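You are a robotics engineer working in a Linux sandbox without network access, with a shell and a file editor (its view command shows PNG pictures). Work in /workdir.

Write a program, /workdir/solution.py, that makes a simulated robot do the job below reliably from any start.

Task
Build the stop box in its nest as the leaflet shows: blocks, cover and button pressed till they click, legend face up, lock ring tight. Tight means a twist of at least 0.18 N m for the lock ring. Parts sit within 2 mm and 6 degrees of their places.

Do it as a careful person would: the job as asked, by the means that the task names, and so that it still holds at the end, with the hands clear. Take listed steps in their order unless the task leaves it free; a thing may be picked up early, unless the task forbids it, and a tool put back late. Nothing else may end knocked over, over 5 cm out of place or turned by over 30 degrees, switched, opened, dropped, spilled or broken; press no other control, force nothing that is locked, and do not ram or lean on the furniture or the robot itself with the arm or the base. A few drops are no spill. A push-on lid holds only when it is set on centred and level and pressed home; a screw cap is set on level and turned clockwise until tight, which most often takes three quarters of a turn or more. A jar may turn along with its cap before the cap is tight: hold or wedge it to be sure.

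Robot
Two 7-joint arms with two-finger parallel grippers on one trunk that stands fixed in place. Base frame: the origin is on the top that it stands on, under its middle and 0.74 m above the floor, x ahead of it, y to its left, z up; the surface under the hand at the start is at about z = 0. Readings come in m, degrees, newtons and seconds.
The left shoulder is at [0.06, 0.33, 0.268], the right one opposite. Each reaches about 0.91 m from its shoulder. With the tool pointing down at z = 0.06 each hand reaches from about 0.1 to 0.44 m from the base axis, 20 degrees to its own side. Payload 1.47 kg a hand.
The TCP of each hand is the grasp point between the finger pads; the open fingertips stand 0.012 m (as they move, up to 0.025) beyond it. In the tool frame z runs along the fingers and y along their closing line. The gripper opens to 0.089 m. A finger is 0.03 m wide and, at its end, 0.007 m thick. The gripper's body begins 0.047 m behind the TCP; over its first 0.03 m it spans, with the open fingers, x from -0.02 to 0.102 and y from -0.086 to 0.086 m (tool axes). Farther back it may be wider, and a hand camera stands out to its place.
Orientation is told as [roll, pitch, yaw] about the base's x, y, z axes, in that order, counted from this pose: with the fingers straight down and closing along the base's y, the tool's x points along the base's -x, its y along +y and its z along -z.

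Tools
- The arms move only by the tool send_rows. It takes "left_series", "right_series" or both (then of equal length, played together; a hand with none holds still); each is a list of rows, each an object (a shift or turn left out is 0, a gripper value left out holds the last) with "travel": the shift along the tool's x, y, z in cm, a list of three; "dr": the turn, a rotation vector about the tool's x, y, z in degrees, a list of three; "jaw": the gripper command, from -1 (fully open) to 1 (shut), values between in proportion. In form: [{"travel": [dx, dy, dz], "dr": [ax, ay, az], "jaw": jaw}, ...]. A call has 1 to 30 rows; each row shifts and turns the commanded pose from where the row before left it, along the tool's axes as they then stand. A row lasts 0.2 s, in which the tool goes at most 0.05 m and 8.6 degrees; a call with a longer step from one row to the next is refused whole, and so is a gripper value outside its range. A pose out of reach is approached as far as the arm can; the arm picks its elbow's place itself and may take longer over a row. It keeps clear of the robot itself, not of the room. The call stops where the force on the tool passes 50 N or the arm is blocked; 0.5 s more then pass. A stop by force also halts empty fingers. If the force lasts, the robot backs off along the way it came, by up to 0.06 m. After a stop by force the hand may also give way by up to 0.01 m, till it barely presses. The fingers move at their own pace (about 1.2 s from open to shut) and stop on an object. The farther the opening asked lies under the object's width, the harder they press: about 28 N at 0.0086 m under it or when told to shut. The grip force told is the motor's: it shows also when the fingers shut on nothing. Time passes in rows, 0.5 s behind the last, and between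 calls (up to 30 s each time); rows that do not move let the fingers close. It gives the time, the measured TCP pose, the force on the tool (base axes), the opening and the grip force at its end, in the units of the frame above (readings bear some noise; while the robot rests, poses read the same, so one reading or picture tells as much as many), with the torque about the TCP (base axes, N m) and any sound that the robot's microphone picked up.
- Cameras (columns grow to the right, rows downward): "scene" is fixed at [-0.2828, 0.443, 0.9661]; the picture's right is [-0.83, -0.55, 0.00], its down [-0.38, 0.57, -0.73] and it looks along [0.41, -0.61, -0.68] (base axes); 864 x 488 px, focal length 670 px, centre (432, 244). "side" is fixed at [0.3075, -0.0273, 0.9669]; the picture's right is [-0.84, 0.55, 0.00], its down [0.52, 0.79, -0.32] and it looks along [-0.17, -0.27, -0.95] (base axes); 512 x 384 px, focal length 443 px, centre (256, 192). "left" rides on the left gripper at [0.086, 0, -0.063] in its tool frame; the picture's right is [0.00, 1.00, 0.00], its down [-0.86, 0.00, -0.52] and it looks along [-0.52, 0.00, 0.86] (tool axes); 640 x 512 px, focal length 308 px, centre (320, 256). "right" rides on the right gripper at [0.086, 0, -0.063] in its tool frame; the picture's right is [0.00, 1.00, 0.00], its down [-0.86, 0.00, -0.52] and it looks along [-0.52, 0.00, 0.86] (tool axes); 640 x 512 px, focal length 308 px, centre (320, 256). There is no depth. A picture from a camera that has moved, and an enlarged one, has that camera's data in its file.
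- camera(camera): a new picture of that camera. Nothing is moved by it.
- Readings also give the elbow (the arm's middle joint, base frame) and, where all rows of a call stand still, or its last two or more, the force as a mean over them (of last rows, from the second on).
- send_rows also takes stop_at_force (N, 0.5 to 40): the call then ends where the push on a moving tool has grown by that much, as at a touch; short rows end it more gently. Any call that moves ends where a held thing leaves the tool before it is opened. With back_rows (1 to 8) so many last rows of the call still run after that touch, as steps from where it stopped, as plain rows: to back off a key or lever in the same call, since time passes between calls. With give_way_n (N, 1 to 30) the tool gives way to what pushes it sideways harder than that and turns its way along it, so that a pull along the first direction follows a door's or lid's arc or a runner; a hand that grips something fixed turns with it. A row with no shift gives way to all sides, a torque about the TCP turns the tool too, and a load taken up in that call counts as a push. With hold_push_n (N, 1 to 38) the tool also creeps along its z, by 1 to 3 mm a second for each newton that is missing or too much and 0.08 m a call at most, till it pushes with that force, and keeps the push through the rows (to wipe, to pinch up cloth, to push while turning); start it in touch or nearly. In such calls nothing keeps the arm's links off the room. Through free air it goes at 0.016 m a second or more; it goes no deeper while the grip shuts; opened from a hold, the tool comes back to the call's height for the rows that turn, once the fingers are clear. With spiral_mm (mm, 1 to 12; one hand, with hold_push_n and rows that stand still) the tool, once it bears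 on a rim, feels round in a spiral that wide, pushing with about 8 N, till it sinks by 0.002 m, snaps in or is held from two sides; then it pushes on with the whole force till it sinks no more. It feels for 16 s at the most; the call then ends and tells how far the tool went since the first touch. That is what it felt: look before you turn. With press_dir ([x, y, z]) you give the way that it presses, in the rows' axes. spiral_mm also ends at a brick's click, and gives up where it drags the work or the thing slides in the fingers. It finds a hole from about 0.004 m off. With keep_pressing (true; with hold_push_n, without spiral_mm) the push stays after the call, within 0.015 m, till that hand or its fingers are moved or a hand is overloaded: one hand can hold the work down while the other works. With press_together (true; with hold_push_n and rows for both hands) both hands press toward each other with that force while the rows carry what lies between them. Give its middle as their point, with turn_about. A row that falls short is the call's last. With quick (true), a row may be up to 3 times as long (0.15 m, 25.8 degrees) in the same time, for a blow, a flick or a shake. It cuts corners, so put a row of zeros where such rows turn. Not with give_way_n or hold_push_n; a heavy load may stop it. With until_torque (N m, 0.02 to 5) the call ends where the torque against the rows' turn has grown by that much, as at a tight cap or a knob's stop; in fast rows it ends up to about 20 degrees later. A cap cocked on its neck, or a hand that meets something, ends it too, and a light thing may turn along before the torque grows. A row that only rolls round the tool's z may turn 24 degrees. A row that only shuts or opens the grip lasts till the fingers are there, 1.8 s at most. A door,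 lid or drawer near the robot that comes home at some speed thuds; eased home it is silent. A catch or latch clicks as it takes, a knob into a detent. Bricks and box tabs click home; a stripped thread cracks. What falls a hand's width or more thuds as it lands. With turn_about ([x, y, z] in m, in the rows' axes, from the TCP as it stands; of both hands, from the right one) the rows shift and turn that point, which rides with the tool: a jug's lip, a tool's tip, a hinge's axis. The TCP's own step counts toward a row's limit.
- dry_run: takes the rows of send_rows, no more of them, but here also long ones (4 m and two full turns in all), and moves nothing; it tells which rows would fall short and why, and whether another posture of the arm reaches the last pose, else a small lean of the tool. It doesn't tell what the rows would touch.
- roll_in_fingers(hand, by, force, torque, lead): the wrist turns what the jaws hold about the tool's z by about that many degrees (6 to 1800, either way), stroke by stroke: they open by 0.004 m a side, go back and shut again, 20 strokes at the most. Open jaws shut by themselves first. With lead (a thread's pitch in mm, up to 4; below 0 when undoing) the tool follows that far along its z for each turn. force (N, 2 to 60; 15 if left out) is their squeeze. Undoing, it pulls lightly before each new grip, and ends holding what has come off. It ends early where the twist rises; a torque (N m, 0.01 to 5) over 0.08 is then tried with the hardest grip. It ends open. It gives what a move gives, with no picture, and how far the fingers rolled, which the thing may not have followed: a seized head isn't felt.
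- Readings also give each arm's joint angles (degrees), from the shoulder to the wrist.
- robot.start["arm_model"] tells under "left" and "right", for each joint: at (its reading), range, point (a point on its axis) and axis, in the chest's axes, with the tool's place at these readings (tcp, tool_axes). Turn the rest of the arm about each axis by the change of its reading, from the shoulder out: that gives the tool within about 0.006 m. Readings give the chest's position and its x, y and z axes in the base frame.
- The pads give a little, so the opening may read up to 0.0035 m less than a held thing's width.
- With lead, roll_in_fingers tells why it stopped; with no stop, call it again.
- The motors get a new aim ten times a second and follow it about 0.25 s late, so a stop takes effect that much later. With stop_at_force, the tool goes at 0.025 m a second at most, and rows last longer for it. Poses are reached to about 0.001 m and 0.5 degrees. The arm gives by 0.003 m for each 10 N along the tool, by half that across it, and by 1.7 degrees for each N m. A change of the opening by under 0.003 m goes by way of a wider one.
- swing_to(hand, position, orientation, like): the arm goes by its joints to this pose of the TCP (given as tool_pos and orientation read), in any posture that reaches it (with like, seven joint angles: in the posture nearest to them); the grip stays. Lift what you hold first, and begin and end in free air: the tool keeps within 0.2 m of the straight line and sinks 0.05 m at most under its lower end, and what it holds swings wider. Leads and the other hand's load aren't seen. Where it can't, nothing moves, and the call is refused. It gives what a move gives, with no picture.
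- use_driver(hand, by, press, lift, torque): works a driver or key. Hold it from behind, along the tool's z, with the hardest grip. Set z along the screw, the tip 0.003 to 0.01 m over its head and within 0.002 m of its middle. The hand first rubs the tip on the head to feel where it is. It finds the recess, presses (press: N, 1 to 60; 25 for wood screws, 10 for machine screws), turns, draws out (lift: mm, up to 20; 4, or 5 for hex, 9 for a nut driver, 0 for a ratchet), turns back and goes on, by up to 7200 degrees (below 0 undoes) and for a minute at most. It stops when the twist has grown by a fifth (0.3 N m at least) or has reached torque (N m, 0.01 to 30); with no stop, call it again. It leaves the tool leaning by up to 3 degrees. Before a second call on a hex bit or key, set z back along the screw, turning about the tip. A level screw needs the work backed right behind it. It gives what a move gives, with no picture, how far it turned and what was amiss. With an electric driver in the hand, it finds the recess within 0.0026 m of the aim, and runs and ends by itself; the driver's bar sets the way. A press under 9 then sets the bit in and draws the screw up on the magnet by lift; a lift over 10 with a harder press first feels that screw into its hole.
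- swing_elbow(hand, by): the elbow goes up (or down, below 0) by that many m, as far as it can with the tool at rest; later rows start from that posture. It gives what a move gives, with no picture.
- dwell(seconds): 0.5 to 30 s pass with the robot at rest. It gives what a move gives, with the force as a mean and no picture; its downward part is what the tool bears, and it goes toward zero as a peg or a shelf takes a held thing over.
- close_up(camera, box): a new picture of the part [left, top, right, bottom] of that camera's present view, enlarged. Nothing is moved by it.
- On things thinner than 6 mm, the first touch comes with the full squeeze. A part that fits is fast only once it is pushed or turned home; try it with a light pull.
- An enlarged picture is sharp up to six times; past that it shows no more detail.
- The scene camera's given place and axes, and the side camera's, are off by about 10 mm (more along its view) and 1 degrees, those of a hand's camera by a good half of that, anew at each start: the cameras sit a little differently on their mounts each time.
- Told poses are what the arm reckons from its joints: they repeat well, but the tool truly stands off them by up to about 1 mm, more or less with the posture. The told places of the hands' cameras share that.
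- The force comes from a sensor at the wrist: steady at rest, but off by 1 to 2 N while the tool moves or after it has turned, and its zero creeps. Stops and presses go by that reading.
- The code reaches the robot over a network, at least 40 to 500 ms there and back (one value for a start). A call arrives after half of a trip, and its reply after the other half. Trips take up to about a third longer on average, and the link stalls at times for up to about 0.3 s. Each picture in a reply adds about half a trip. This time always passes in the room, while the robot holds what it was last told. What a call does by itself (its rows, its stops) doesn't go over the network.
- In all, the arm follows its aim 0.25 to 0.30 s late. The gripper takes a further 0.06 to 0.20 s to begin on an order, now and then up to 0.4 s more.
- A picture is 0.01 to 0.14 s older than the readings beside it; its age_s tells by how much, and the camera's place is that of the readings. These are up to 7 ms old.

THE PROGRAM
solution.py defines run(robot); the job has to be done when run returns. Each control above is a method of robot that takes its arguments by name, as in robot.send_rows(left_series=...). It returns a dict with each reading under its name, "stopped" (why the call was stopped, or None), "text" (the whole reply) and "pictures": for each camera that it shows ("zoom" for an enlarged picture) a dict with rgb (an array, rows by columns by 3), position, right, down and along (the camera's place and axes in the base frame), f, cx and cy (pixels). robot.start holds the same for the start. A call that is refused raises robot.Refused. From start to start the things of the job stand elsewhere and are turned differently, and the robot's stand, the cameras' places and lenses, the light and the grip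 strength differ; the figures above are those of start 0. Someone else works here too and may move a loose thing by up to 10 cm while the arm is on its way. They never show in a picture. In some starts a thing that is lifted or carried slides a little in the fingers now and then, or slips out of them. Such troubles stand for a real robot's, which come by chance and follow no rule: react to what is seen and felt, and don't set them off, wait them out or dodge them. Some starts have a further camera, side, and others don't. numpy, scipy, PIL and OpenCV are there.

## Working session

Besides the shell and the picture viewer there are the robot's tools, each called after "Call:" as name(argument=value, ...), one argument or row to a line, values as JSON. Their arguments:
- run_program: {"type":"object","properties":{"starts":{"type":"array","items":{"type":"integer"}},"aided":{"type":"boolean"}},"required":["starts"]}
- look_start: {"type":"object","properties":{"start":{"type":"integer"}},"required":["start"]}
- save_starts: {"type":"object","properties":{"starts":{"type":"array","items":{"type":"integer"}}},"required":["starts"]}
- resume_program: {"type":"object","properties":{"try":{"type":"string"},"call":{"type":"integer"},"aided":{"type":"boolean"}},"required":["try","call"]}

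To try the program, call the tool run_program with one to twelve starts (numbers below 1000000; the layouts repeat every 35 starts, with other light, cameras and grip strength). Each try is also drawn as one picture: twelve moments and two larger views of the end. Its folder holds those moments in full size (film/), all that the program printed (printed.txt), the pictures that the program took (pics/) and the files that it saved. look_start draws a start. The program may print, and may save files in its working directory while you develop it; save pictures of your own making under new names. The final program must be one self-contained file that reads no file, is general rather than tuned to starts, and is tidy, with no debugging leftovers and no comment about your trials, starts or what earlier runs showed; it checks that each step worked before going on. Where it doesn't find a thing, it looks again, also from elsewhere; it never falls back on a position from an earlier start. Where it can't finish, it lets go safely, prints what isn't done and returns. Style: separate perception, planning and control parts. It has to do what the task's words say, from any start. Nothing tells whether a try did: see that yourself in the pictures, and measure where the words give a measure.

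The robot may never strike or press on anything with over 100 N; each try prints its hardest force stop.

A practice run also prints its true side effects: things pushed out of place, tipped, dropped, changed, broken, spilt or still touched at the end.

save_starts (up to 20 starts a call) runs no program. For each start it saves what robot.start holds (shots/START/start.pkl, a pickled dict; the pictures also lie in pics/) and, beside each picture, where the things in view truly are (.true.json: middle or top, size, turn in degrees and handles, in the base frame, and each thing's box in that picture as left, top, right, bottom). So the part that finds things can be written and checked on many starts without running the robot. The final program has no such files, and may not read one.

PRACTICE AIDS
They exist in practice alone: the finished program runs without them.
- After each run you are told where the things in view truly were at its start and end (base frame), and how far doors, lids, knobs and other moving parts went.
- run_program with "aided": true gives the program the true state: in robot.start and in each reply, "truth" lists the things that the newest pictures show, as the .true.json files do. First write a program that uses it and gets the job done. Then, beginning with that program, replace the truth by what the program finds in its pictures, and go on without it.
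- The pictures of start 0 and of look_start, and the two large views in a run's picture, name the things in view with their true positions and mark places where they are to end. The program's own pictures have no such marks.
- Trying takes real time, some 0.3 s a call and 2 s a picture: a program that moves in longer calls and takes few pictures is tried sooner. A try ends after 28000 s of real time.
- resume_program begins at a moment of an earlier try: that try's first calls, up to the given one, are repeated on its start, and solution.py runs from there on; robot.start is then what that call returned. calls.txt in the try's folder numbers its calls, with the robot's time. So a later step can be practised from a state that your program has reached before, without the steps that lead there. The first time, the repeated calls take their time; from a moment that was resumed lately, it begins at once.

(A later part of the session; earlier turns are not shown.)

```bash
cd /workdir; cat src/70_job.py
```

```text
# ======================================================================================
# Control: the steps of the leaflet
# ======================================================================================

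def round_about(radius, count):
    """Offsets to try one after another: the middle, then a ring round it."""
    angles = np.linspace(-np.pi, np.pi, count, endpoint=False)
    return [(0, 0), *zip(radius * np.cos(angles), radius * np.sin(angles))]


@dataclass
class Seat:
    """Where a part goes, in the frame of the box, and how it is brought there."""
    kind: Kind
    pose: np.ndarray
    side: float  # toward which the hand's camera is to stand; None if the part may not be turned for that
    clear: float  # the height over the seat from which the part is aimed
    short_by: float  # a part that stops higher than this over the seat has caught on an edge
    opening: float  # the gap of the fingers as they let go
    lowest: float = -2  # the height over the seat down to which the hand feels for it
    seems_farther: float = 0  # how much farther from the camera than it is the held part looks, by its rounded edges
    follow_up: object = None  # what is done to the part once the fingers have let go


class Assembly:
    """Fits the parts one by one."""
    POCKETS = -16.2, 0, 16.2
    PITCH = 1.5  # of the ring's thread
    TIGHT = 0.25  # N m

    def __init__(self, hands, nest):
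        self.hands, self.arm = hands, hands.arms["right"]
        self.nest = nest
        self.outward = self.arm.chain.bearing(nest) - heading(nest)
        self.landmarks = [Thing(KINDS["rim"], nest), Thing(KINDS["slot"], nest)]
        self.clicks_due = 0
        self.presses = []

    def steps(self):
        """What fits each of the parts, in their order."""
        return [partial(self.fit_block, pocket=pocket) for pocket in self.POCKETS] + [
            self.fit_gland, self.fit_cover, self.fit_legend, self.fit_ring, self.fit_button]

    def place(self, seat):
        """Brings a part onto its seat, wherever it lies or falls on the way; returns it as it sits."""
        seated = Thing(seat.kind, self.nest @ seat.pose)
        for _ in range(16):
            try:
                if self.try_placing(seat, seated):
                    self.hands.planner.fixed.append(seated)
                    return seated
            except Mishap as mishap:
                print(f"Trying again: {mishap}.")
                note("MISHAP", mishap)  #D
        raise Unfinished(f"the {seat.kind.name} could not be fitted")

    def try_placing(self, seat, seated):
        """Tells whether the part has got onto its seat; it may first have to be set down and taken anew."""
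        hands = self.hands
        if hands.load:
            hands.put_aside()
        self.press_till_clicked()
        thing = hands.find(seated)
        if is_at(thing, seated.pose, seat.short_by):
            hands.planner.loose.remove(thing)
            if not seat.follow_up:
                return True
        elif hands.pick_up(thing, seated.pose if seat.side is None else None):
            self.set_in(seat)
        else:
            return False
        if seat.follow_up:
            seat.follow_up()
        if not self.sees(seated):
            hands.astray.append(seated)
            raise Mishap(f"the {seat.kind.name} is not seen on its seat")
        return True

    def set_in(self, seat):
        """Puts the carried part on its seat and lets go."""
        hands, load, pose = self.hands, self.hands.load, seat.pose
        if seat.side is not None:
            pose = min(seat.kind.alike(pose), key=lambda pose: abs(wrap(heading(load.tool_for(pose)) - seat.side)))
        if not hands.travel(shift(z=seat.clear + 15) @ load.tool_for(self.nest @ pose)):
            raise Mishap("the hand did not get over the box")
        if not any(self.insert(seat, pose, round_about(*ring)) for ring in ((0.75, 2), (0.9, 4), (1.4, 6), (2, 6))):
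            raise Mishap(f"the {seat.kind.name} did not go in")
        hands.release(seat.opening)
        hands.rise(min(seat.clear + 10, 50))

    def sees(self, thing):
        view = self.arm.look(thing.middle, 50)
        log_truth(self.hands, thing.kind, thing.pose)  #D
        return sits_there(view, thing, self.hands.planner.fixed)

    def aim_at(self, seat, pose):
        """Holds the part over a pose in the box, and finds from two pictures where the tool has to go."""
        hands, arm, load = self.hands, self.arm, self.hands.load
        hands.move(shift(z=seat.clear) @ load.tool_for(self.nest @ pose), step=5, stop_at_force=4)
        below = arm.look(moved(self.nest, (0, 0, 40)), 56)
        view = arm.look(moved(arm.pose @ load.held, load.kind.solid.middle), max(load.kind.solid.radius + 8, 36))
        held = measure_in_hand(view, load.kind, load.held)
        if held is None:
            load.upright = False
        else:
            load.held = held
        if held is None or load.askew:
            raise Mishap(f"the {load.kind.name} does not sit in the fingers as it should")
        parts = [thing for thing in hands.planner.fixed if thing.kind.grips] + [Thing(load.kind, below.tool @ held)]
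        box = measure_box(below, self.nest, self.landmarks, parts)
        log_aim(hands, view, held, box)  #D
        return load.tool_for(box @ pose) @ shift(x=-seat.seems_farther)

    def insert(self, seat, pose, offsets):
        """Lowers the part; where it catches on an edge, it is tried a little beside. Tells whether it went in."""
        hands, arm, tool = self.hands, self.arm, self.aim_at(seat, pose)
        clicks, weight = self.clicks(), arm.weigh()
        for offset in offsets:
            goal = shift(z=seat.lowest) @ tool @ shift(*offset)
            hands.move(at_height(goal, arm.aim[2, 3]))
            hands.move(goal, step=2, stop_at_force=3)
            note("insert", np.array(offset), "short by %.1f" % (arm.pose[2, 3] - tool[2, 3]))  #D
            if arm.pose[2, 3] < tool[2, 3] + seat.short_by:
                return True
            arm.weigh()
            if self.clicks() > clicks:
                return True
            hands.rise(3)
            if hands.lifts_box(weight):
                hands.move(goal, step=1, stop_at_force=8)
                note("ENGAGED", "short by %.1f" % (arm.pose[2, 3] - tool[2, 3]))  #D
                return True
            if self.clicks() < clicks:
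                break
        hands.move(shift(z=seat.clear) @ tool, step=15)
        if self.clicks() < clicks:
            raise Mishap("an earlier part has sprung out")
        return False

    def clicks(self):
        """How many parts have been heard to click home and have stayed there."""
        return self.arm.sounds.count("snap") - self.arm.sounds.count("pop")

    def all_clicked(self):
        return self.clicks() >= self.clicks_due

    def click_home(self, tips, gap):
        """Presses on the last part till it has clicked, and on earlier ones if one of them has sprung out."""
        self.clicks_due += 1
        self.presses.append((tips, gap))
        self.press_till_clicked()

    def press_till_clicked(self):
        for forces in ((2, 3, 3, 4, 4, 6, 8), (4, 8, 12, 16, 22)):
            for tips, gap in reversed(self.presses):
                if not self.all_clicked():
                    self.press(tips, gap, forces, self.all_clicked)
        if not self.all_clicked():
            raise Unfinished("a part does not click home")

    def press(self, tips, gap, forces, done, proud=6):
        """Presses with the fingertips on a part that stands at most so proud, ever harder till it is done.

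        Returns how far below the given place the fingertips got.
        """
        hands, arm, touch = self.hands, self.arm, self.nest @ tips @ shift(z=-fingertip(gap) - 1)
        above = shift(z=proud) @ touch
        if distance(arm.aim, above) > 70 or angle_between(arm.aim, above) > 15:
            if not hands.travel(shift(z=20) @ above, gap):
                raise Unfinished("the hand did not get over the box")
        arm.set_gap(gap)
        arm.follow(at_height(above, arm.aim[2, 3]), above, step=10)
        for force in forces:
            arm.follow(shift(z=-12) @ touch, step=1, stop_at_force=force)
            note("press", force, "at %.1f" % (arm.pose[2, 3] - touch[2, 3]))  #D
            if done():
                break
        depth = touch[2, 3] - arm.pose[2, 3]
        hands.rise(24 + proud)
        return depth

    def fit_block(self, kind, pocket):
        self.landmarks.append(self.place(Seat(kind, shift(pocket, 0, 10), side=0, clear=48, short_by=3.5, opening=44)))
        self.click_home(hand_at(pocket + 7, 0, 51, 0), 14)

    def fit_gland(self, kind):
        self.place(Seat(kind, shift(32.5, 0, 14.5), side=None, clear=52, short_by=17.5, opening=34, lowest=13,
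                        seems_farther=0.4, follow_up=self.push_gland))

    def push_gland(self):
        """Pushes the gland down its slot with the shut fingers."""
        def is_down():
            return self.arm.pose[2, 3] - fingertip(0) < 37.8

        side = 180 * round(heading(inverse(self.nest) @ self.arm.aim) / 180)
        self.press(hand_at(41.5, 0, 35.2, side), 0, (5, 10, 16), is_down, proud=20)

    def fit_cover(self, kind):
        cover = self.place(Seat(kind, shift(z=29), side=self.outward, clear=45, short_by=3.5, opening=84,
                                seems_farther=0.7))
        self.landmarks, self.presses = [cover], []
        self.click_home(hand_at(0, 0, 62, self.outward + wrap(45 - self.outward, 90)), 62)

    def fit_legend(self, kind):
        self.place(Seat(kind, shift(z=62), side=None, clear=34, short_by=6, opening=70, seems_farther=0.25))

    def fit_ring(self, kind):
        ring = self.place(Seat(kind, shift(z=74), side=self.outward, clear=24, short_by=1.5, opening=44, lowest=-4,
                               follow_up=partial(self.try_thread, kind)))
        self.square_legend()
        self.screw_ring()
        ring.pose = at_height(ring.pose, 65)
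        if not self.sees(ring):
            raise Unfinished("the lock ring is not down on the legend")
        self.press_till_clicked()

    def try_thread(self, kind):
        """Presses lightly on the ring. Its thread catches one way up only, so one that sinks is turned over."""
        if self.press(hand_at(0, 0, 84, self.outward), 25, [2], done=lambda: True) > 5:
            self.hands.take_for_flipped(Thing(kind, self.nest @ shift(z=65), exact=True))
            raise Mishap("the thread of the ring did not catch")

    def over_box(self, height, wrist, gap):
        """Brings the hand over the middle of the box, with the wrist joint at about that angle."""
        tool = hand_at(*self.nest[:2, 3], height, self.arm.chain.bearing(self.nest) - wrist)
        if not self.hands.travel(tool, gap):
            raise Unfinished("the hand did not get over the box")

    def reach_round(self, width, tips, wrist):
        """Brings the open fingers round a part on the cover, with their tips at that height once they grip it."""
        self.over_box(tips + fingertip(width) + 25, wrist, width + 11)
        if not self.arm.follow(shift(z=-25) @ self.arm.aim, step=5, stop_at_force=5):
            raise Unfinished("the fingers did not get round a part on the cover")

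    def square_legend(self):
        """Turns the legend back if it is askew; it is loose until the ring is tight."""
        arm, things = self.arm, self.hands.planner.fixed
        legend = next(thing for thing in things if thing.kind.lettered)
        for wrist in (0, 50, -50, 100):
            self.over_box(145, wrist, 69)
            askew = lettering_turn(arm.look(legend.middle, 42), legend, things)
            if askew is not None:
                if abs(askew) < 3:
                    return
                self.reach_round(58, 63, -askew / 2)
                arm.set_gap(54)
                arm.roll(askew, abs(askew) / np.ceil(abs(askew) / 8))
                arm.set_gap(69)

    def screw_ring(self):
        """Runs the ring down its thread in light strokes, and tightens it once it resists."""
        arm, turned, resistance = self.arm, 0, 0.09
        self.reach_round(33, 77, -108)
        while turned < 3600:
            start = arm.aim
            arm.set_gap(29)
            free = arm.roll(216, 24, sink=0.1, until_torque=resistance)
            turned += (heading(start) - heading(arm.aim) + 20) % 360 - 20
            height = max(77 - turned * self.PITCH / 360, 68.5)
            arm.set_gap(44)
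            if free and turned < 2600:
                arm.roll(-216, 24)
                arm.follow(at_height(start, height + fingertip(33)))
                continue
            self.reach_round(33, height, 0)
            if self.tighten():
                self.hands.rise(50)
                return
            turned, resistance = turned + 60, min(resistance + 0.04, 0.2)
            self.reach_round(33, height, -108)
        raise Unfinished("the lock ring did not get tight")

    def tighten(self):
        """Turns the ring slowly with the hardest grip; tells whether the twist rose enough."""
        arm = self.arm
        slack = arm.twist
        arm.set_gap(0)
        arm.roll(45, 1.5, until_torque=0.18)
        for _ in range(14):
            if arm.twist - slack > self.TIGHT:
                break
            arm.roll(1.5, 1.5)
        twist = arm.twist
        arm.set_gap(44)
        note("tighten", slack, twist, arm.twist)  #D
        return twist - (slack + arm.twist) / 2 > 0.21

    def fit_button(self, kind):
        button = self.place(Seat(kind, shift(z=79), side=self.outward, clear=25, short_by=6, opening=52, lowest=3,
                                 seems_farther=0.8))
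        self.click_home(hand_at(0, 0, 107, self.outward), 0)
        self.arm.set_gap(FULL_GAP)
        if not self.sees(button):
            raise Unfinished("the button is not down on its seat")


def run(robot):
    hands = Hands(robot)
    left_to_do = ["red block", "green block", "red block", "gland", "cover", "legend", "ring", "button"]
    try:
        hands.start()
        assembly = Assembly(hands, hands.survey([KINDS[name] for name in left_to_do]))
        for fit in assembly.steps():
            note("STEP", left_to_do[0])  #D
            fit(KINDS[left_to_do[0]])
            del left_to_do[0]
    except (Unfinished, robot.Refused) as trouble:
        print(f"Stopped: {trouble}. Not done: {', '.join(left_to_do)}.")
    finally:
        hands.withdraw()
```

```bash
cd /workdir; cat src/40_chain.py src/45_plan.py src/50_arm.py
```

```text
# ======================================================================================
# Planning: postures, grasps and routes
# ======================================================================================

ROUTE_HEIGHTS = (150, 200, 260, 330, 400)
HOVER = 55  # how far over its place on a part a hand waits and looks


class Chain:
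    """The seven joints of an arm."""

    def __init__(self, model, chest):
        self.rest = np.array(model["at"])
        self.limits = np.array(model["range"]) + (3, -3)
        self.points = moved(chest, np.multiply(model["point"], 1000))
        self.axes = np.array(model["axis"]) @ chest[:3, :3].T
        self.axes /= np.linalg.norm(self.axes, axis=1, keepdims=True)
        tool = shift(*np.multiply(model["tcp"], 1000))
        tool[:3, :3] = Rotation.from_matrix(np.transpose(model["tool_axes"])).as_matrix()
        self.tool = chest @ tool
        self.foot = self.points[0, :2]

    def forward(self, joints):
        """The tool's pose, and a point on each joint's axis with its direction."""
        frame, points, axes = np.eye(4), [], []
        for point, axis, angle in zip(self.points, self.axes, joints - self.rest):
            points.append(moved(frame, point))
            axes.append(frame[:3, :3] @ axis)
            step = turn(*axis * angle)
            step[:3, 3] = point - step[:3, :3] @ point
            frame = frame @ step
        return frame @ self.tool, np.array(points), np.array(axes)

    def bearing(self, pose):
        x, y = pose[:2, 3] - self.foot
        return np.degrees(np.arctan2(y, x))

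    def posture(self, goal):
        """The joint angles for a pose, or None. The elbow is on top, and leans a little when tightly folded."""
        sense, bearing = np.sign(self.axes[0, 2]), self.bearing(goal)
        if abs(bearing) > 125:
            return None
        joints = np.array([sense * bearing, 0, 0, 130, 0, 50, sense * wrap(bearing - heading(goal))])
        for _ in range(25):
            tool, points, axes = self.forward(joints)
            miss = np.r_[(goal[:3, 3] - tool[:3, 3]) / 4, tool[:3, :3] @ turn_between(tool, goal)]
            slopes = np.vstack([np.radians(np.cross(axes, tool[:3, 3] - points)).T / 4, axes.T])
            elbow = np.clip(165 - joints[3], -12, 0) - joints[2]
            step = np.linalg.lstsq(np.vstack([slopes, 0.01 * np.eye(7)[2]]), np.r_[miss, 0.01 * elbow], rcond=None)[0]
            before, joints = joints, np.clip(joints + step / max(1, np.abs(step).max() / 30), *self.limits.T)
            if np.abs(joints - before).max() < 0.05:
                break
        return joints if np.linalg.norm(miss) < 0.3 else None

    def reaches(self, goal, hover=None):
        """Whether the arm can come down to a pose, straight or by way of another, with its links clear of the trunk.

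        Near its foot it gains a little more by leaning its elbow.
        """
        outward = turn(z=self.bearing(goal))[:3, 0]
        if self.posture(goal) is None and self.posture(shift(*20 * outward) @ goal) is None:
            return False
        above = self.posture(at_height(goal if hover is None else hover, ROUTE_HEIGHTS[0]))
        if above is None:
            return False
        joints = self.forward(above)[1]
        return np.linalg.norm(np.linspace(joints[:-1, :2], joints[1:, :2], 12), axis=2).min() > 88


STATIONS = [hand_at(x, y, 380, side, tilt) for x, y, side, tilt in (
    (380, -480, -25, -19), (300, -400, -10, -12), (360, -230, 0, 0), (250, -150, 45, -19), (400, -50, 35, -19),
    (340, 60, 20, 0))]
MORE_STATIONS = [hand_at(x, y, 380, side, tilt) for x, y, side, tilt in (
    (200, 120, 70, -19), (340, -520, -20, 0), (200, -520, -60, -19))]
PARKING = {"left": hand_at(290, 523, 380, 40), "right": hand_at(290, -523, 380, -40)}
TILT_LIMITS = -72, 32  # beyond these the wrist or the camera would meet the table
LOWEST_TIP = 0.5


def in_work_area(point):
    return -30 < point[0] < 640 and -740 < point[1] < 400


def hand_boxes(opening, width=0, load=None):
    """The low and high corners of boxes that fill the hand's half of positive y, as it closes on a width."""
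    tip, inner, outer = fingertip(width or opening), width / 2, opening / 2
    held = [moved(load.held, load.kind.solid.corners)] if load else []
    return np.array([((-15, inner, tip - 18), (15, outer + 7, tip)),
                     ((-17.5, inner, tip - 44), (17.5, outer + 13, tip - 18)),
                     ((-19, -40, -50), (19, outer + 26, tip - 44)),
                     ((-22, -60, -100), (22, max(outer + 42, 60), -47)),
                     ((-42, -55, -330), (42, 55, -90)),
                     ((0, -22, -125), (104, 22, -55)),
                     ((100, -22, -125), (118, 22, -70))] + [(part.min(0), part.max(0)) for part in held], float)


def clearance(cloud, tool, boxes):
    """How far a cloud of points stays from the hand, up to 40; negative where it reaches in."""
    local = moved(inverse(tool), cloud)
    local[:, 1] = np.abs(local[:, 1])
    local = local[((local > boxes[:, 0].min(0) - 40) & (local < boxes[:, 1].max(0) + 40)).all(1), None]
    outside = np.maximum(boxes[:, 0] - local, local - boxes[:, 1])
    return np.min(np.linalg.norm(np.maximum(outside, 0), axis=2) + np.minimum(outside.max(2), 0), initial=40)


def lowest_of_hand(tool, width):
    """The height of the fingertips' lowest corner, or of the rest of the hand less a margin."""
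    boxes, up = hand_boxes(width + 4, width), tool[2, :3] * (1, 0, 1)
    heights = (boxes * up).min(1).sum(1) - boxes[:, 1, 1] * abs(tool[2, 1])
    return tool[2, 3] + min(heights[0], heights[1] - 2, heights[2:].min() - 5)


def righting_tilt(held, otherwise=0.0):
    """The tilt of the hand that brings a held part nearest to upright, and the lean that is then left."""
    x, y, z = held[:3, 2]
    wanted, middle = np.degrees(np.arctan2(-x, -z)), np.mean(TILT_LIMITS)
    tilt = np.clip(middle + wrap(wanted - middle) if abs(y) < 0.5 else otherwise, *TILT_LIMITS)
    return tilt, lean(hand_at(0, 0, 0, 0, tilt) @ held)


@dataclass(eq=False)
class Grasp:
    """How a hand takes a part. A final grasp lets it go straight into the box."""
    side: str
    tool: np.ndarray
    part: np.ndarray  # the pose of the part once the fingers have closed
    width: float
    opening: float
    final: bool
    merit: float

    def above(self, height):
        """The pose from which the fingers come down on both sides of the part."""
        across = self.tool[:3, 1]
        way = UP - across * across[2]
        return shift(*way * height / way[2]) @ self.tool

    @cached_property
    def hover(self):
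        """Where the hand waits over the part. A tilted one is drawn back toward its wrist."""
        back = -self.tool[:3, 2]
        return shift(*70 * back) @ self.above(HOVER - 70 * back[2])

    def resembles(self, other):
        return self.side == other.side and self.width == other.width and self.final == other.final \
            and distance(self.tool, other.tool) < 15 and angle_between(self.tool, other.tool) < 12


class Load:
    """A part in a hand. held is its pose in the tool's frame; the fingers centre it as they close."""

    def __init__(self, thing, grasp, tool, width):
        self.kind, self.grasp, self.width = thing.kind, grasp, width
        self.held = shift(*moved(inverse(tool), grasp.tool[:3, 3]) * (1, 0, 1)) @ inverse(grasp.tool) @ grasp.part
        self.as_taken = self.held
        self.upright = lean(thing.pose) < 4

    @property
    def askew(self):
        """Whether the part has swung or slid so far that the fingers would not fit beside it in the box."""
        slide = moved(self.held @ inverse(self.as_taken), (0, 0, fingertip(self.width) - 6))
        note("ASKEW", self.kind.name, "%.1f" % angle_between(self.held, self.as_taken), slide)  #D
        return angle_between(self.held, self.as_taken) > 8 or abs(slide[0]) > 3.5

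    def tool_for(self, pose):
        return pose @ inverse(self.held)

    def lowered(self, spot, side):
        """The tool's pose that sets the part down on a spot, as near to upright as it can."""
        tool = hand_at(0, 0, 0, side, righting_tilt(self.held)[0])
        part = Thing(self.kind, tool @ self.held)
        bottom = min(part.cloud[:, 2].min(), lowest_of_hand(tool, self.grasp.width) - 1)
        return shift(*spot - part.middle[:2], -bottom) @ tool


def final_grasps(thing):
    if lean(thing.pose) < 4:
        for (rank, grip), part in product(enumerate(thing.kind.grips), thing.kind.alike(thing.pose)):
            tool = part @ grip.tool
            tool = shift(z=max(0, LOWEST_TIP - lowest_of_hand(tool, grip.width))) @ tool
            yield Grasp("right", tool, thing.pose, grip.width, grip.width + 15, True, 16 - 4 * rank)


def moving_grasps(thing, skew=0):
    """Grasps by which a part can be carried to the open table, and be turned upright on the way.

    With a skew, the fingers turn the part that far where it lies as they close.
    """
    thing = Thing(thing.kind, shift(*thing.middle) @ turn(z=skew) @ shift(*-thing.middle) @ thing.pose)
    for faces in thing.kind.faces:
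        frame = thing.pose @ faces.frame
        for across, tilt in product((frame[:3, 1], -frame[:3, 1]), (0, 15, -15, 31, -30, -45, -62)):
            slope = np.degrees(np.arcsin(np.clip(across[2], -1, 1)))
            if abs(slope) < 50:
                side = np.degrees(np.arctan2(across[1], across[0])) + 90
                tool = shift(*frame[:3, 3]) @ turn(z=side) @ turn(x=-slope) @ hand_at(0, 0, 0, 0, tilt)
                tilt_down, lean_left = righting_tilt(inverse(tool) @ thing.pose)
                merit = -0.2 * abs(tilt) - 0.1 * abs(tilt_down) - 0.2 * abs(slope) - 2 * abs(skew) \
                    - 0.4 * lean_left - 2 * np.clip(lean_left - thing.kind.steady, 0, 10)
                for placed, hold in finger_places(thing, faces, tool, tilt_down):
                    for side, margin in product(("right", "left"), (20,) if skew else (16, 8)):
                        yield Grasp(side, placed, thing.pose, faces.width, faces.width + margin, False,
                                    merit - 15 * (1 - hold) - 20 * (side == "left") - 0.75 * (16 - margin))


def finger_places(thing, faces, centred, tilt_down):
    """Shifts of a tool from the middle of two faces that keep it off the table, with how well each one holds."""
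    points, tip = moved(inverse(centred) @ thing.pose, faces.points), fingertip(faces.width)
    put_down = hand_at(0, 0, 0, 0, tilt_down)
    put_down[2, 3] = -moved(put_down @ inverse(centred) @ thing.pose, thing.kind.solid.corners)[:, 2].min()
    spare = [(lowest_of_hand(tool, faces.width) - least, tool[2])
             for tool, least in ((centred, LOWEST_TIP), (put_down, -2 if thing.kind.thin else 2))]
    for x in (0, 7, -7, 13, -13, 19, -19):
        deepest = min(14 - tip, *((height + x * up[0]) / -up[2] for height, up in spare))
        for z in deepest - np.array([0, 3, 8, 14]):
            depth = np.minimum(14.5 - np.abs(points[:, 0] - x), np.minimum(z + tip + 1 - points[:, 2], points[:, 2] - z - tip + 34))
            hold = np.mean(np.clip(depth / 3, 0, 1)) * max(1, np.prod(faces.size) / 250)
            if hold > 0.12:
                yield centred @ shift(x, 0, z), np.sqrt(min(hold, 1)) - 0.005 * abs(x)


class Planner:
    """Chooses grasps, free places on the table, viewpoints and routes among the things and the room."""

    def __init__(self, chains):
        self.chains = chains
        self.room = Room([], [])
        self.fixed, self.loose = [], []
        self.failed = []  # grasps that came to nothing

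    def obstacles(self, without=None, around=None):
        things = [thing for thing in self.fixed + self.loose if thing is not without]
        cloud = np.vstack([self.room.cloud, *(thing.cloud for thing in things)])
        return cloud if around is None else cloud[np.linalg.norm(cloud[:, :2] - around[:2], axis=1) < 300]

    def winding(self, side, tool):
        wound = abs(wrap(self.chains[side].bearing(tool) - heading(tool)))
        return 0.01 * wound + 0.3 * max(wound - 130, 0)

    def awkwardness(self, side, tool, boxes, cloud):
        """Lack of room round the hand counts most, then a wrist that is wound up."""
        if self.room.buries(moved(tool, boxes.mean(1))):
            return np.inf
        room = clearance(cloud, tool, boxes)
        return max(20 - room, 0) + 2 * max(4 - room, 0) + 6 * max(-room, 0) + self.winding(side, tool)

    def grasps(self, thing, goal=None, earlier=None):
        """Grasps of a part, the best first; the next one is for when the arm does not reach the last.

        goal is the pose that the part has to take, if it may not be turned otherwise. With an earlier grasp they
        are for the same arm, and one like it is preferred.
        """
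        cloud, grasps = self.obstacles(thing, thing.middle), list(final_grasps(thing))
        for skew in (0, 20, -20) if thing.kind.period else (0,):
            grasps += moving_grasps(thing, skew)
        queue = [(-grasp.merit - 6 * bool(earlier and grasp.resembles(earlier)), index, False)
                 for index, grasp in enumerate(grasps) if not earlier or grasp.side == earlier.side]
        heapq.heapify(queue)
        barred = []
        while queue:
            cost, index, weighed = heapq.heappop(queue)
            grasp = grasps[index]
            chain = self.chains[grasp.side]
            out = apart(grasp.tool[:3, 3], chain.foot)
            if any(out < other_out + 4 and grasp.resembles(other) for other, other_out in barred):
                continue
            if not weighed:
                boxes = hand_boxes(grasp.opening, grasp.width)
                cost += max(self.awkwardness(grasp.side, tool, boxes, cloud) for tool in (grasp.tool, grasp.hover))
                cost += 40 * sum(grasp.resembles(other) for other in self.failed)
                if grasp.final and goal is not None:
                    cost += self.winding(grasp.side, goal @ inverse(thing.pose) @ grasp.tool)
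                if cost < np.inf:
                    heapq.heappush(queue, (cost, index, True))
                continue
            barred.append((grasp, out))
            if chain.reaches(grasp.tool, grasp.hover):
                grasp.cost = cost  #D
                yield grasp

    def places(self, side, load, near):
        """Poses of the tool that set a held part down where the right hand can take it again, the best first."""
        cloud, boxes = self.obstacles(), hand_boxes(load.grasp.opening, load.grasp.width)
        spots = self.room.cells[::2, ::2].reshape(-1, 2)
        reach = np.linalg.norm(spots - self.chains["right"].foot, axis=1)
        spots = spots[(reach > 250) & (reach < 520) & (spots[:, 0] > 180)]
        room = np.minimum(cKDTree(cloud[:, :2]).query(spots)[0],
                          cKDTree(cloud[cloud[:, 2] > 90, :2]).query(spots)[0] - 40)
        merits = np.minimum(room, 85) - 0.05 * np.linalg.norm(spots - near[:2, 3], axis=1)
        options = []
        for spot in spots[np.argsort(-merits)[:200:5]]:
            close, tools = self.obstacles(around=spot), [load.lowered(spot, angle) for angle in range(0, 360, 20)]
            for cost, index in sorted((self.awkwardness(side, tool, boxes, close), i) for i, tool in enumerate(tools)):
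                if cost < np.inf and self.chains[side].reaches(tools[index]):
                    if cost < 8:
                        yield tools[index]
                    else:
                        options.append((cost, tools[index]))
                    break
        yield from (tool for _, tool in sorted(options, key=SCORE)[:3])
        yield load.grasp.tool

    def viewpoints(self, point, away, count):
        """Poses from which the right hand looks at a point from different sides, about that far away if it can."""
        cloud, boxes, options = self.obstacles(around=point), hand_boxes(FULL_GAP), []
        for (more, tilt), side in product(((0, -8), (60, 0), (120, -25), (140, 25)), range(0, 360, 30)):
            tool = hand_at(*point, side, tilt) @ shift(z=-away - more)
            cost = self.awkwardness("right", tool, boxes, cloud)
            if cost < 10 and self.chains["right"].posture(tool) is not None and self.chains["right"].reaches(tool):
                sight = (tool @ CAMERA_MOUNT)[:3, 3] - point
                options.append((cost + 0.05 * more, tool, sight / np.linalg.norm(sight)))

        def merit(choice):
            apart = min(np.linalg.norm(first[2] - second[2]) for first, second in combinations(choice, 2))
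            return 50 * min(apart, 0.6) - np.mean([option[0] for option in choice])

        best = max(combinations(options, count), key=merit, default=options)
        return sorted((option[1] for option in best),
                      key=lambda tool: wrap(heading(tool) - self.chains["right"].bearing(tool)))

    def route(self, side, start, joints, goal, gap, load, heights):
        """Poses to swing through from above the start, where the arm has these joint angles, to above the goal.

        They are as low as the things allow, and step aside from a tall one before the hand turns.
        """
        chain, cloud, boxes, options = self.chains[side], self.obstacles(), hand_boxes(gap, load=load), []

        def aside(pose):
            ways = pose[:2, 3] - cloud[cloud[:, 2] > min(pose[2, 3], 250), :2]
            way = ways[np.linalg.norm(ways, axis=1).argmin()]
            return shift(*90 * way / (np.linalg.norm(way) + 1e-6)) @ pose

        for height, detours in sorted(product(heights, ((), (0,), (1,), (0, 1))),
                                      key=lambda way: way[0] + 120 * len(way[1])):
            ends = [at_height(pose, max(height, pose[2, 3])) for pose in (start, goal)]
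            poses = [ends[0], *(aside(ends[end]) for end in detours), ends[1]]
            postures = [chain.posture(pose) for pose in poses]
            if postures[0] is None and distance(ends[0], start) < 60:
                postures[0] = joints
            if all(posture is not None for posture in postures):
                tall = cloud[cloud[:, 2] > height - 110]
                rooms = [clearance(tall, chain.forward(posture)[0], boxes) for a, b in zip(postures, postures[1:])
                         for posture in np.linspace(a, b, 2 + int(np.abs(b - a).max() / 4))]
                if min(rooms) >= min(25, max(min(rooms[0], rooms[-1]) - 4, 2)):
                    return poses
                options.append((min(rooms) - 0.01 * height - len(detours), poses))
        return max(options, key=SCORE, default=(0, None))[1]


# ======================================================================================
# Control: one arm with its gripper and camera
# ======================================================================================

class Arm:
    """Speaks to the robot for one arm, and keeps track of the pose that it was last told."""

    def __init__(self, robot, side, readings):
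        self.robot, self.side, self.readings = robot, side, readings
        chest = shift(*np.multiply(robot.start["chest position"], 1000))
        chest[:3, :3] = np.transpose(robot.start["chest axes"])
        self.chain = Chain(robot.start["arm_model"][side], chest)
        self.camera = Camera()
        self.aim = self.pose
        self.sounds = []

    def reading(self, name):
        return self.readings[f"{self.side}_{name}"]

    @property
    def pose(self):
        pose = shift(*np.multiply(self.reading("tool_pos"), 1000))
        pose[:3, :3] = Rotation.from_euler("xyz", self.reading("orientation"), degrees=True).as_matrix()
        return pose @ POINT_DOWN

    @property
    def gap(self):
        return self.reading("finger_gap") * 1000

    @property
    def joints(self):
        return np.array(self.reading("joint angles"))

    @property
    def twist(self):
        """The torque that resists a clockwise turn, seen from above."""
        return self.reading("torque")[2]

    def call(self, control, **arguments):
        reply = getattr(self.robot, control)(**arguments)
        self.readings.update(reply)
        for heard in re.findall(r"^heard: (.*)", reply["text"], re.MULTILINE):
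            self.sounds += heard.split(", ")
        log_call(self, control, arguments, reply)  #D
        return reply

    def send(self, rows, **options):
        return self.call("send_rows", **{f"{self.side}_series": rows}, **options)

    def rows(self, poses, step, swing):
        """Rows that lead from the aim through these poses, each within a step and a swing."""
        rows, here = [], self.aim
        for goal in poses:
            start = here
            count = int(np.ceil(max(distance(here, goal) / step, angle_between(here, goal) / swing, 1e-6)))
            for i in range(count):
                there = blend(start, goal, (i + 1) / count)
                travel, rotation = moved(inverse(here), there[:3, 3]).round(1), turn_between(here, there).round(1)
                rows.append({"travel": (travel / 10).tolist(), "dr": rotation.tolist()})
                here = here @ shift(*travel) @ turn(*rotation)
        return rows

    def follow(self, *poses, step=25.0, swing=8.0, gap=None, **options):
        """Moves through poses in straight lines and tells whether the last one was reached."""
        rows = self.rows(poses, step, swing)
        if gap is not None:
            rows[0]["jaw"] = self.jaw(gap)
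        return self.play(rows, **options) and self.arrived(poses[-1])

    def play(self, rows, **options):
        """Sends any number of rows and tells whether they ran to their end."""
        for first in range(0, len(rows), 30):
            if self.send(rows[first:first + 30], **options)["stopped"]:
                self.aim = self.pose
                return False
        for row in rows:
            self.aim = self.aim @ shift(*np.multiply(row["travel"], 10)) @ turn(*row["dr"])
        return True

    def roll(self, angle, swing, sink=0.0, **options):
        """Turns about the tool's axis, clockwise from above, by a swing to a row; tells whether it got there."""
        row = {"travel": [0, 0, sink / 10], "dr": [0, 0, float(np.copysign(swing, angle))]}
        return self.play([row] * round(abs(angle) / swing), **options)

    def swing(self, pose, halvings=2):
        """Goes to a pose by the joints, in halves if the tool would sag too far; tells whether it got there."""
        joints = self.chain.posture(pose)
        if joints is None:
            return False
        angles = Rotation.from_matrix((pose @ POINT_DOWN)[:3, :3]).as_euler("xyz", degrees=True)
        try:
            self.call("swing_to", hand=self.side, position=(pose[:3, 3] / 1000).tolist(),
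                      orientation=angles.tolist(), like=joints.tolist())
        except self.robot.Refused:
            note("refused", halvings, vec(pose), joints)  #D
            middle = self.chain.forward((joints + self.joints) / 2)[0]
            middle[2, 3] = max(middle[2, 3], min(pose[2, 3], self.aim[2, 3]))
            return halvings > 0 and self.swing(middle, halvings - 1) and self.swing(pose, halvings - 1)
        self.aim = pose
        return self.arrived(pose)

    def arrived(self, pose):
        there = distance(self.pose, pose) < 2.5 and angle_between(self.pose, pose) < 2
        if not there:
            self.aim = self.pose
        return there

    def dry_run(self, *poses):
        return self.robot.dry_run(**{f"{self.side}_series": self.rows(poses, 1000, 170)})["text"]

    def can_follow(self, *poses):
        """Whether the tool gets through poses in straight lines."""
        return "fall short" not in self.dry_run(*poses)

    def can_reach(self, pose):
        """Whether the tool gets to a pose in any posture."""
        return "no clear posture" not in self.dry_run(pose)

    @staticmethod
    def jaw(gap):
        return float(np.clip(1 - 2 * gap / FULL_GAP, -1, 1))

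    def set_gap(self, gap):
        self.send([{"jaw": self.jaw(gap)}])

    def weigh(self):
        """The downward force on the tool at rest."""
        self.call("dwell", seconds=1)
        return -self.reading("contact_force")[2]

    def look(self, around=None, radius=0.0):
        """A picture from the hand's camera: its whole view, or enlarged round a point."""
        if around is None:
            picture = self.call("camera", camera=self.side)["pictures"][self.side]
        else:
            picture = self.call("close_up", camera=self.side, box=self.frame(around, radius))["pictures"]["zoom"]
        left, _, right = np.linalg.svd(np.column_stack([picture[axis] for axis in ("right", "down", "along")]))
        tool = self.pose
        tool[:3, :3] = left @ right @ CAMERA_MOUNT[:3, :3].T
        log_view(self, picture, tool)  #D
        return View(picture, tool, self.gap, self.camera)

    def frame(self, point, radius):
        """The box of the camera's view that holds a ball."""
        told = self.robot.start["pictures"][self.side]
        size = np.array(told["rgb"].shape[1::-1])
        x, y, depth = moved(inverse(self.pose @ self.camera.mount), point)
        depth = max(depth, 30.0)
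        half = np.minimum(size / size[1] * told["f"] * radius / depth, size / 2)
        middle = np.clip((told["cx"] + told["f"] * x / depth, told["cy"] + told["f"] * y / depth), half, size - half)
        return [int(round(limit)) for limit in (*(middle - half), *(middle + half))]
```

```bash
cd /workdir; cat src/25_kinds.py src/30_find.py src/35_room.py
```

```text
# ======================================================================================
# The things of the job
# ======================================================================================

@dataclass
class Grip:
    """How a part is held to fit it: where the fingertips go and to which side the camera stands, in its frame."""
    tips: tuple
    side: float
    width: float

    @property
    def tool(self):
        return hand_at(*self.tips, self.side) @ shift(z=-fingertip(self.width))


@dataclass
class Faces:
    """Two opposite faces by which a part can be moved. Their frame lies midway, with y from one to the other."""
    frame: np.ndarray
    width: float
    size: tuple

    @cached_property
    def points(self):
        x, z = np.mgrid[-0.45:0.45:7j, -0.45:0.45:7j].reshape(2, -1)
        return moved(self.frame, np.c_[x * self.size[0], 0 * x, z * self.size[1]])


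def diameters(height, width, size):
    return [Faces(shift(z=height) @ turn(z=angle), width, size) for angle in range(0, 180, 15)]


@dataclass(eq=False)
class Kind:
    """A kind of thing: how it looks and how it is held."""
    name: str
    solid: Solid
    colours: tuple = ()  # the main one first
    channels: np.ndarray = None
    period: int = 0  # the least turn about its z axis that leaves its shape the same; 0 for a round one
    grips: tuple = ()
    faces: tuple = ()
    flip: np.ndarray = None  # a half turn that leaves its outline about the same
    rolls: tuple = (np.eye(4),)  # other turns that hardly change its outline
    marks: tuple = ()  # points that look dark and tell its sides apart, the ways they face, and the marks' width
    lettered: bool = False
    thin: bool = False
    steady: float = 6  # the lean from which it safely settles upright
    supports: tuple = (0,)  # the heights at which it may be laid out
    weight: float = 0.1  # N

    def period_at(self, pose):
        """The least turn on the table that leaves it the same as it lies."""
        return self.period if abs(pose[2, 2]) > 0.999 else 360

    def alike(self, pose):
        """The poses in which it fills the same space."""
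        return [pose @ turn(z=angle) for angle in range(0, 360, self.period or 15)]

    def turn_between(self, first, second):
        """The angle between two poses, leaving out turns that do not change its outline."""
        return min(angle_between(first, pose) for side in (second, second @ self.flip) for pose in self.alike(side))


@dataclass(eq=False)
class Thing:
    kind: Kind
    pose: np.ndarray
    exact: bool = False  # whether the pose was measured from several sides

    @property
    def middle(self):
        return moved(self.pose, self.kind.solid.middle)

    @property
    def cloud(self):
        return moved(self.pose, self.kind.solid.cloud)


def flip_at(height):
    return shift(z=2 * height) @ turn(x=180)


def spots(xs, ys, z, facing=UP):
    points = np.array([(x, y, z) for x in xs for y in ys], float)
    return points, np.tile(facing, (len(points), 1))


def round_spots(radius, height):
    points = lathe((radius, height), sides=16)
    return points, points * (1, 1, 0) / radius + (0, 0, 0.3)


def marks(width, *groups):
    return *(np.vstack(column) for column in zip(*groups)), width


BLOCK_TRAITS = dict(
    grips=[Grip((7, 0, 31), 0, 34)],
    faces=[Faces(shift(z=20), 34, (12, 40)), Faces(shift(z=20) @ turn(z=90), 12, (34, 40)),
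           Faces(shift(z=22) @ turn(x=90), 43, (5, 8))],
    flip=flip_at(20.2),
    marks=marks(0, spots((-1, 1), (-2, 2), 44), *(spots([2.5 * way], (-2, 0, 2), 42, (way, 0, 0)) for way in (1, -1)),
                *(spots((-1.2, 0, 1.2), [4 * way], 42, (0, way, 0)) for way in (1, -1))))
KINDS = {kind.name: kind for kind in (
    Kind("nest", NEST, (WHITE, GREY, DARK), HUE, 90, weight=0.7),
    Kind("stand", STAND, (DARK,), weight=0),
    Kind("rim", RIM, channels=BRIGHTNESS),
    Kind("slot", SLOT, channels=BRIGHTNESS),
    Kind("red block", BLOCK, (RED,), HUE, 180, **BLOCK_TRAITS),
    Kind("green block", BLOCK, (GREEN,), HUE, 180, **BLOCK_TRAITS),
    Kind("gland", GLAND, (DARK, GREY, SHADE), BRIGHTNESS, 360,
         grips=[Grip((8.5, 0, 10.5), side, 26.2) for side in (180, 0)],
         faces=[Faces(shift(z=10.3), 26, (9, 20)), Faces(shift(8, 0, 10.3) @ turn(x=90), 20.5, (25, 11)),
                Faces(shift(12.2, 0, 10.1) @ turn(z=90), 33.8, (7, 7))],
         rolls=[shift(z=10.25) @ turn(x=angle) @ shift(z=-10.25) for angle in range(0, 180, 15)],
         flip=flip_at(10.25), marks=marks(1.5, spots((-1.9, 1.9), range(-8, 9, 2), 0, (0, 0, -1)))),
    Kind("cover", COVER, (YELLOW,), HUE, 90, weight=0.55,
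         grips=[Grip((0, 0, 14), 0, 68)], faces=[Faces(shift(z=20) @ turn(z=angle), 68, (40, 26)) for angle in (0, 90)],
         flip=flip_at(19.3), marks=marks(0, round_spots(11.1, 41))),
    Kind("legend", LEGEND, (YELLOW,), HUE, 0,
         grips=[Grip((0, 0, -1.5), 0, 58)], faces=diameters(1.5, 58, (6, 3)), flip=flip_at(1.45), supports=(16, 0),
         lettered=True, thin=True, steady=78,
         marks=marks(1.5, spots(np.arange(-15.5, 15, 2), (20.5, 22), 2.9),
                     spots(np.arange(-8.5, 10, 2), (-21.5, -18.5), 2.9))),
    Kind("ring", RING, (DARK, GREY, SHADE), BRIGHTNESS, 0,
         grips=[Grip((0, 0, 3), 0, 32.8)], faces=diameters(5, 32.8, (5, 10)), flip=flip_at(5)),
    Kind("button", BUTTON, (RED,), HUE, 0,
         grips=[Grip((0, 0, 10), 0, 39.6)], faces=diameters(17, 39.6, (5, 9)),
         flip=flip_at(17.5), marks=marks(11, spots((-2, 2), (-2, 2), 0, (0, 0, -1)))))}


# ======================================================================================
# Perception: finding things by their colour and outline
# ======================================================================================

LEAST_MATCH = 0.52


def overlap(view, kind, pose):
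    """How well a thing's silhouette agrees with the patch of its colour, from 0 to 1; None if hidden."""
    middle = moved(pose, kind.solid.middle)
    scale, pixel = view.scale(middle), view.project(middle)
    if not view.inside(pixel):
        return None
    half = int(1.5 * scale * kind.solid.radius) + 5
    corner = pixel.astype(int) - half
    colours = cv2.warpAffine(view.colours, np.c_[np.eye(2), -corner], (2 * half, 2 * half),
                             flags=cv2.INTER_NEAREST, borderValue=HIDDEN)
    shape = view.silhouette(kind.solid, pose, corner, colours.shape)
    seen, own = shape & (colours != HIDDEN), np.any([colours == colour for colour in kind.colours], axis=0)
    if seen.sum() < 0.7 * shape.sum():
        return None
    return (own & seen).sum() / (seen | own & grown(shape, 2 + 0.25 * half)).sum()


def match(views, kind, pose):
    """The mean overlap in the views that show the place. Of several views two must; one may disagree."""
    overlaps = sorted(share for share in (overlap(view, kind, pose) for view in views) if share is not None)
    overlaps = overlaps[len(overlaps) > 2:]
    return sum(overlaps) / max(len(overlaps), min(len(views), 2))


def patches(view, kind):
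    """The middles of the patches of a kind's colour that have a fitting size and lie on the table."""
    count, patch, boxes, middles = cv2.connectedComponentsWithStats(np.isin(view.colours, kind.colours).view(np.uint8))
    for index in np.flatnonzero(boxes[1:, 4] > 25) + 1:
        across = 2 * kind.solid.radius * view.scale(view.on_level(middles[index], 10))
        if 0.3 < boxes[index, 2:4].max() / across < 1.5:
            left, top, width, height = boxes[index, :4]
            window = np.s_[max(top - 8, 0):top + height + 8, max(left - 8, 0):left + width + 8]
            own = patch[window] == index
            if np.mean(np.isin(view.colours[window][grown(own, 7) & ~grown(own, 3)], (TABLE, SHADE))) > 0.3:
                yield middles[index]


def settle(views, kind, pose):
    """Turns and shifts a thing on the table to where it matches the views best."""
    def altered(x, y, angle):
        middle = moved(pose, kind.solid.middle)
        return shift(*middle + (x, y, 0)) @ turn(z=angle) @ shift(*-middle) @ pose

    period = kind.period_at(pose)
    best, pose = max(((match(views, kind, altered(0, 0, angle)), altered(0, 0, angle))
                      for angle in np.arange(0, period or 1, 15)), key=SCORE)
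    for step in (4, 2, 1):
        steps = step * np.diag([1, 1, 3])[:3 if period else 2]
        for _ in range(6):
            score, nearby = max(((match(views, kind, altered(*move)), altered(*move)) for move in (*steps, *-steps)),
                                key=SCORE)
            if score <= best:
                break
            best, pose = score, nearby
    return best, pose


def candidates(views, kind):
    """Each place where a thing of this kind may lie, with its match."""
    for support in kind.supports:
        tried, rest = [], shift(z=support)
        middle = moved(rest, kind.solid.middle)
        for view in views:
            for pixel in patches(view, kind):
                place = view.on_level(pixel, middle[2])
                pose = shift(*place - middle) @ rest
                if all(np.linalg.norm(place - other) > 12 for other in tried) and match(views, kind, pose) > 0.15:
                    tried.append(place)
                    score, pose = settle(views, kind, pose)
                    if score > LEAST_MATCH:
                        yield score, Thing(kind, pose)


def find_things(views, wanted, known=()):
    """The best matches for a list of kinds, each at a place of its own, away from the known things."""
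    def together(first, second):
        return apart(first.middle, second.middle) < 22

    places = []
    for score, thing in sorted((pair for kind in dict.fromkeys(wanted) for pair in candidates(views, kind)),
                               key=SCORE, reverse=True):
        if not any(together(thing, other) for other in known):
            place = next((place for place in places if any(together(thing, other) for _, other in place.values())), {})
            if not place:
                places.append(place)
            thing.score = score  #D
            place.setdefault(thing.kind, (score, thing))
    scores = np.array([[place.get(kind, [0])[0] for place in places] for kind in wanted])
    return [places[column][wanted[row]][1] for row, column in zip(*linear_sum_assignment(-scores ** 2))
            if scores[row, column]]


class Room:
    """What stands on the table besides the job's things: the space that no picture has shown to be empty."""
    CELL, LEVEL, TALLEST, WALL = 8, 12, 300, 600

    def __init__(self, views, things):
        self.cells = np.moveaxis(np.mgrid[-160:800:self.CELL, -880:600:self.CELL], 0, -1).astype(float)
        self.heights = np.full(self.cells.shape[:2], self.TALLEST)
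        for view in views:
            self.carve(view, self.clear_pixels(view, things))
        if views:
            beyond = (self.cells[..., 0] > 520) | (self.cells[..., 1] < -650)  # where no hand has been
            self.heights[beyond & (self.heights == self.TALLEST)] = self.WALL
        lowest = ndimage.minimum_filter(self.heights, 3)
        layers = [np.insert(self.cells[(lowest <= level) & (level <= self.heights)], 2, level, axis=1)
                  for level in range(self.LEVEL, self.WALL + 1, self.LEVEL)]
        self.cloud = np.vstack([TRUNK.cloud, *layers])  # of its surface only
        self.core = ndimage.minimum_filter(self.heights, 7) * bool(views)

    def cell(self, points):
        index = np.round((points[..., :2] - self.cells[0, 0]) / self.CELL).astype(int)
        return tuple(np.clip(index, 0, np.subtract(self.heights.shape, 1)).T)

    def height_at(self, point):
        return self.heights[self.cell(point)]

    def buries(self, points):
        """Whether any of the points lies deep inside something that is higher than the parts."""
        return np.any(self.core[self.cell(points)] > np.maximum(points[..., 2], 100))

    def forget(self, thing):
        """Clears the bump that a part left in the map while it was not known."""
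        if self.height_at(thing.middle) > 0:
            reach = thing.kind.solid.radius + 15
            self.cloud = self.cloud[np.linalg.norm((self.cloud - thing.middle) * (1, 1, 0.4), axis=1) > reach]

    @staticmethod
    def clear_pixels(view, things):
        """Where a view shows the table with its white tape, or a known thing with its shadow."""
        scale = view.focal / view.pose[2, 3]
        clear = ~closed(view.colours != TABLE, 4)
        for thing in things:
            clear |= grown(view.silhouette(thing.kind.solid, thing.pose), 8 * scale)
        clear |= closed(clear, 18 * scale) & np.isin(view.colours, (WHITE, GREY, DARK))
        return closed(clear, 6 * scale) & (view.colours != HIDDEN)

    def carve(self, view, clear):
        for level in range(0, self.TALLEST, self.LEVEL):
            pixels = view.project(np.insert(self.cells, 2, level, axis=2)).round().astype(int)
            empty = view.inside(pixels) & (self.heights > level)
            empty[empty] = clear[pixels[empty][:, 1], pixels[empty][:, 0]]
            self.heights[empty] = level
```

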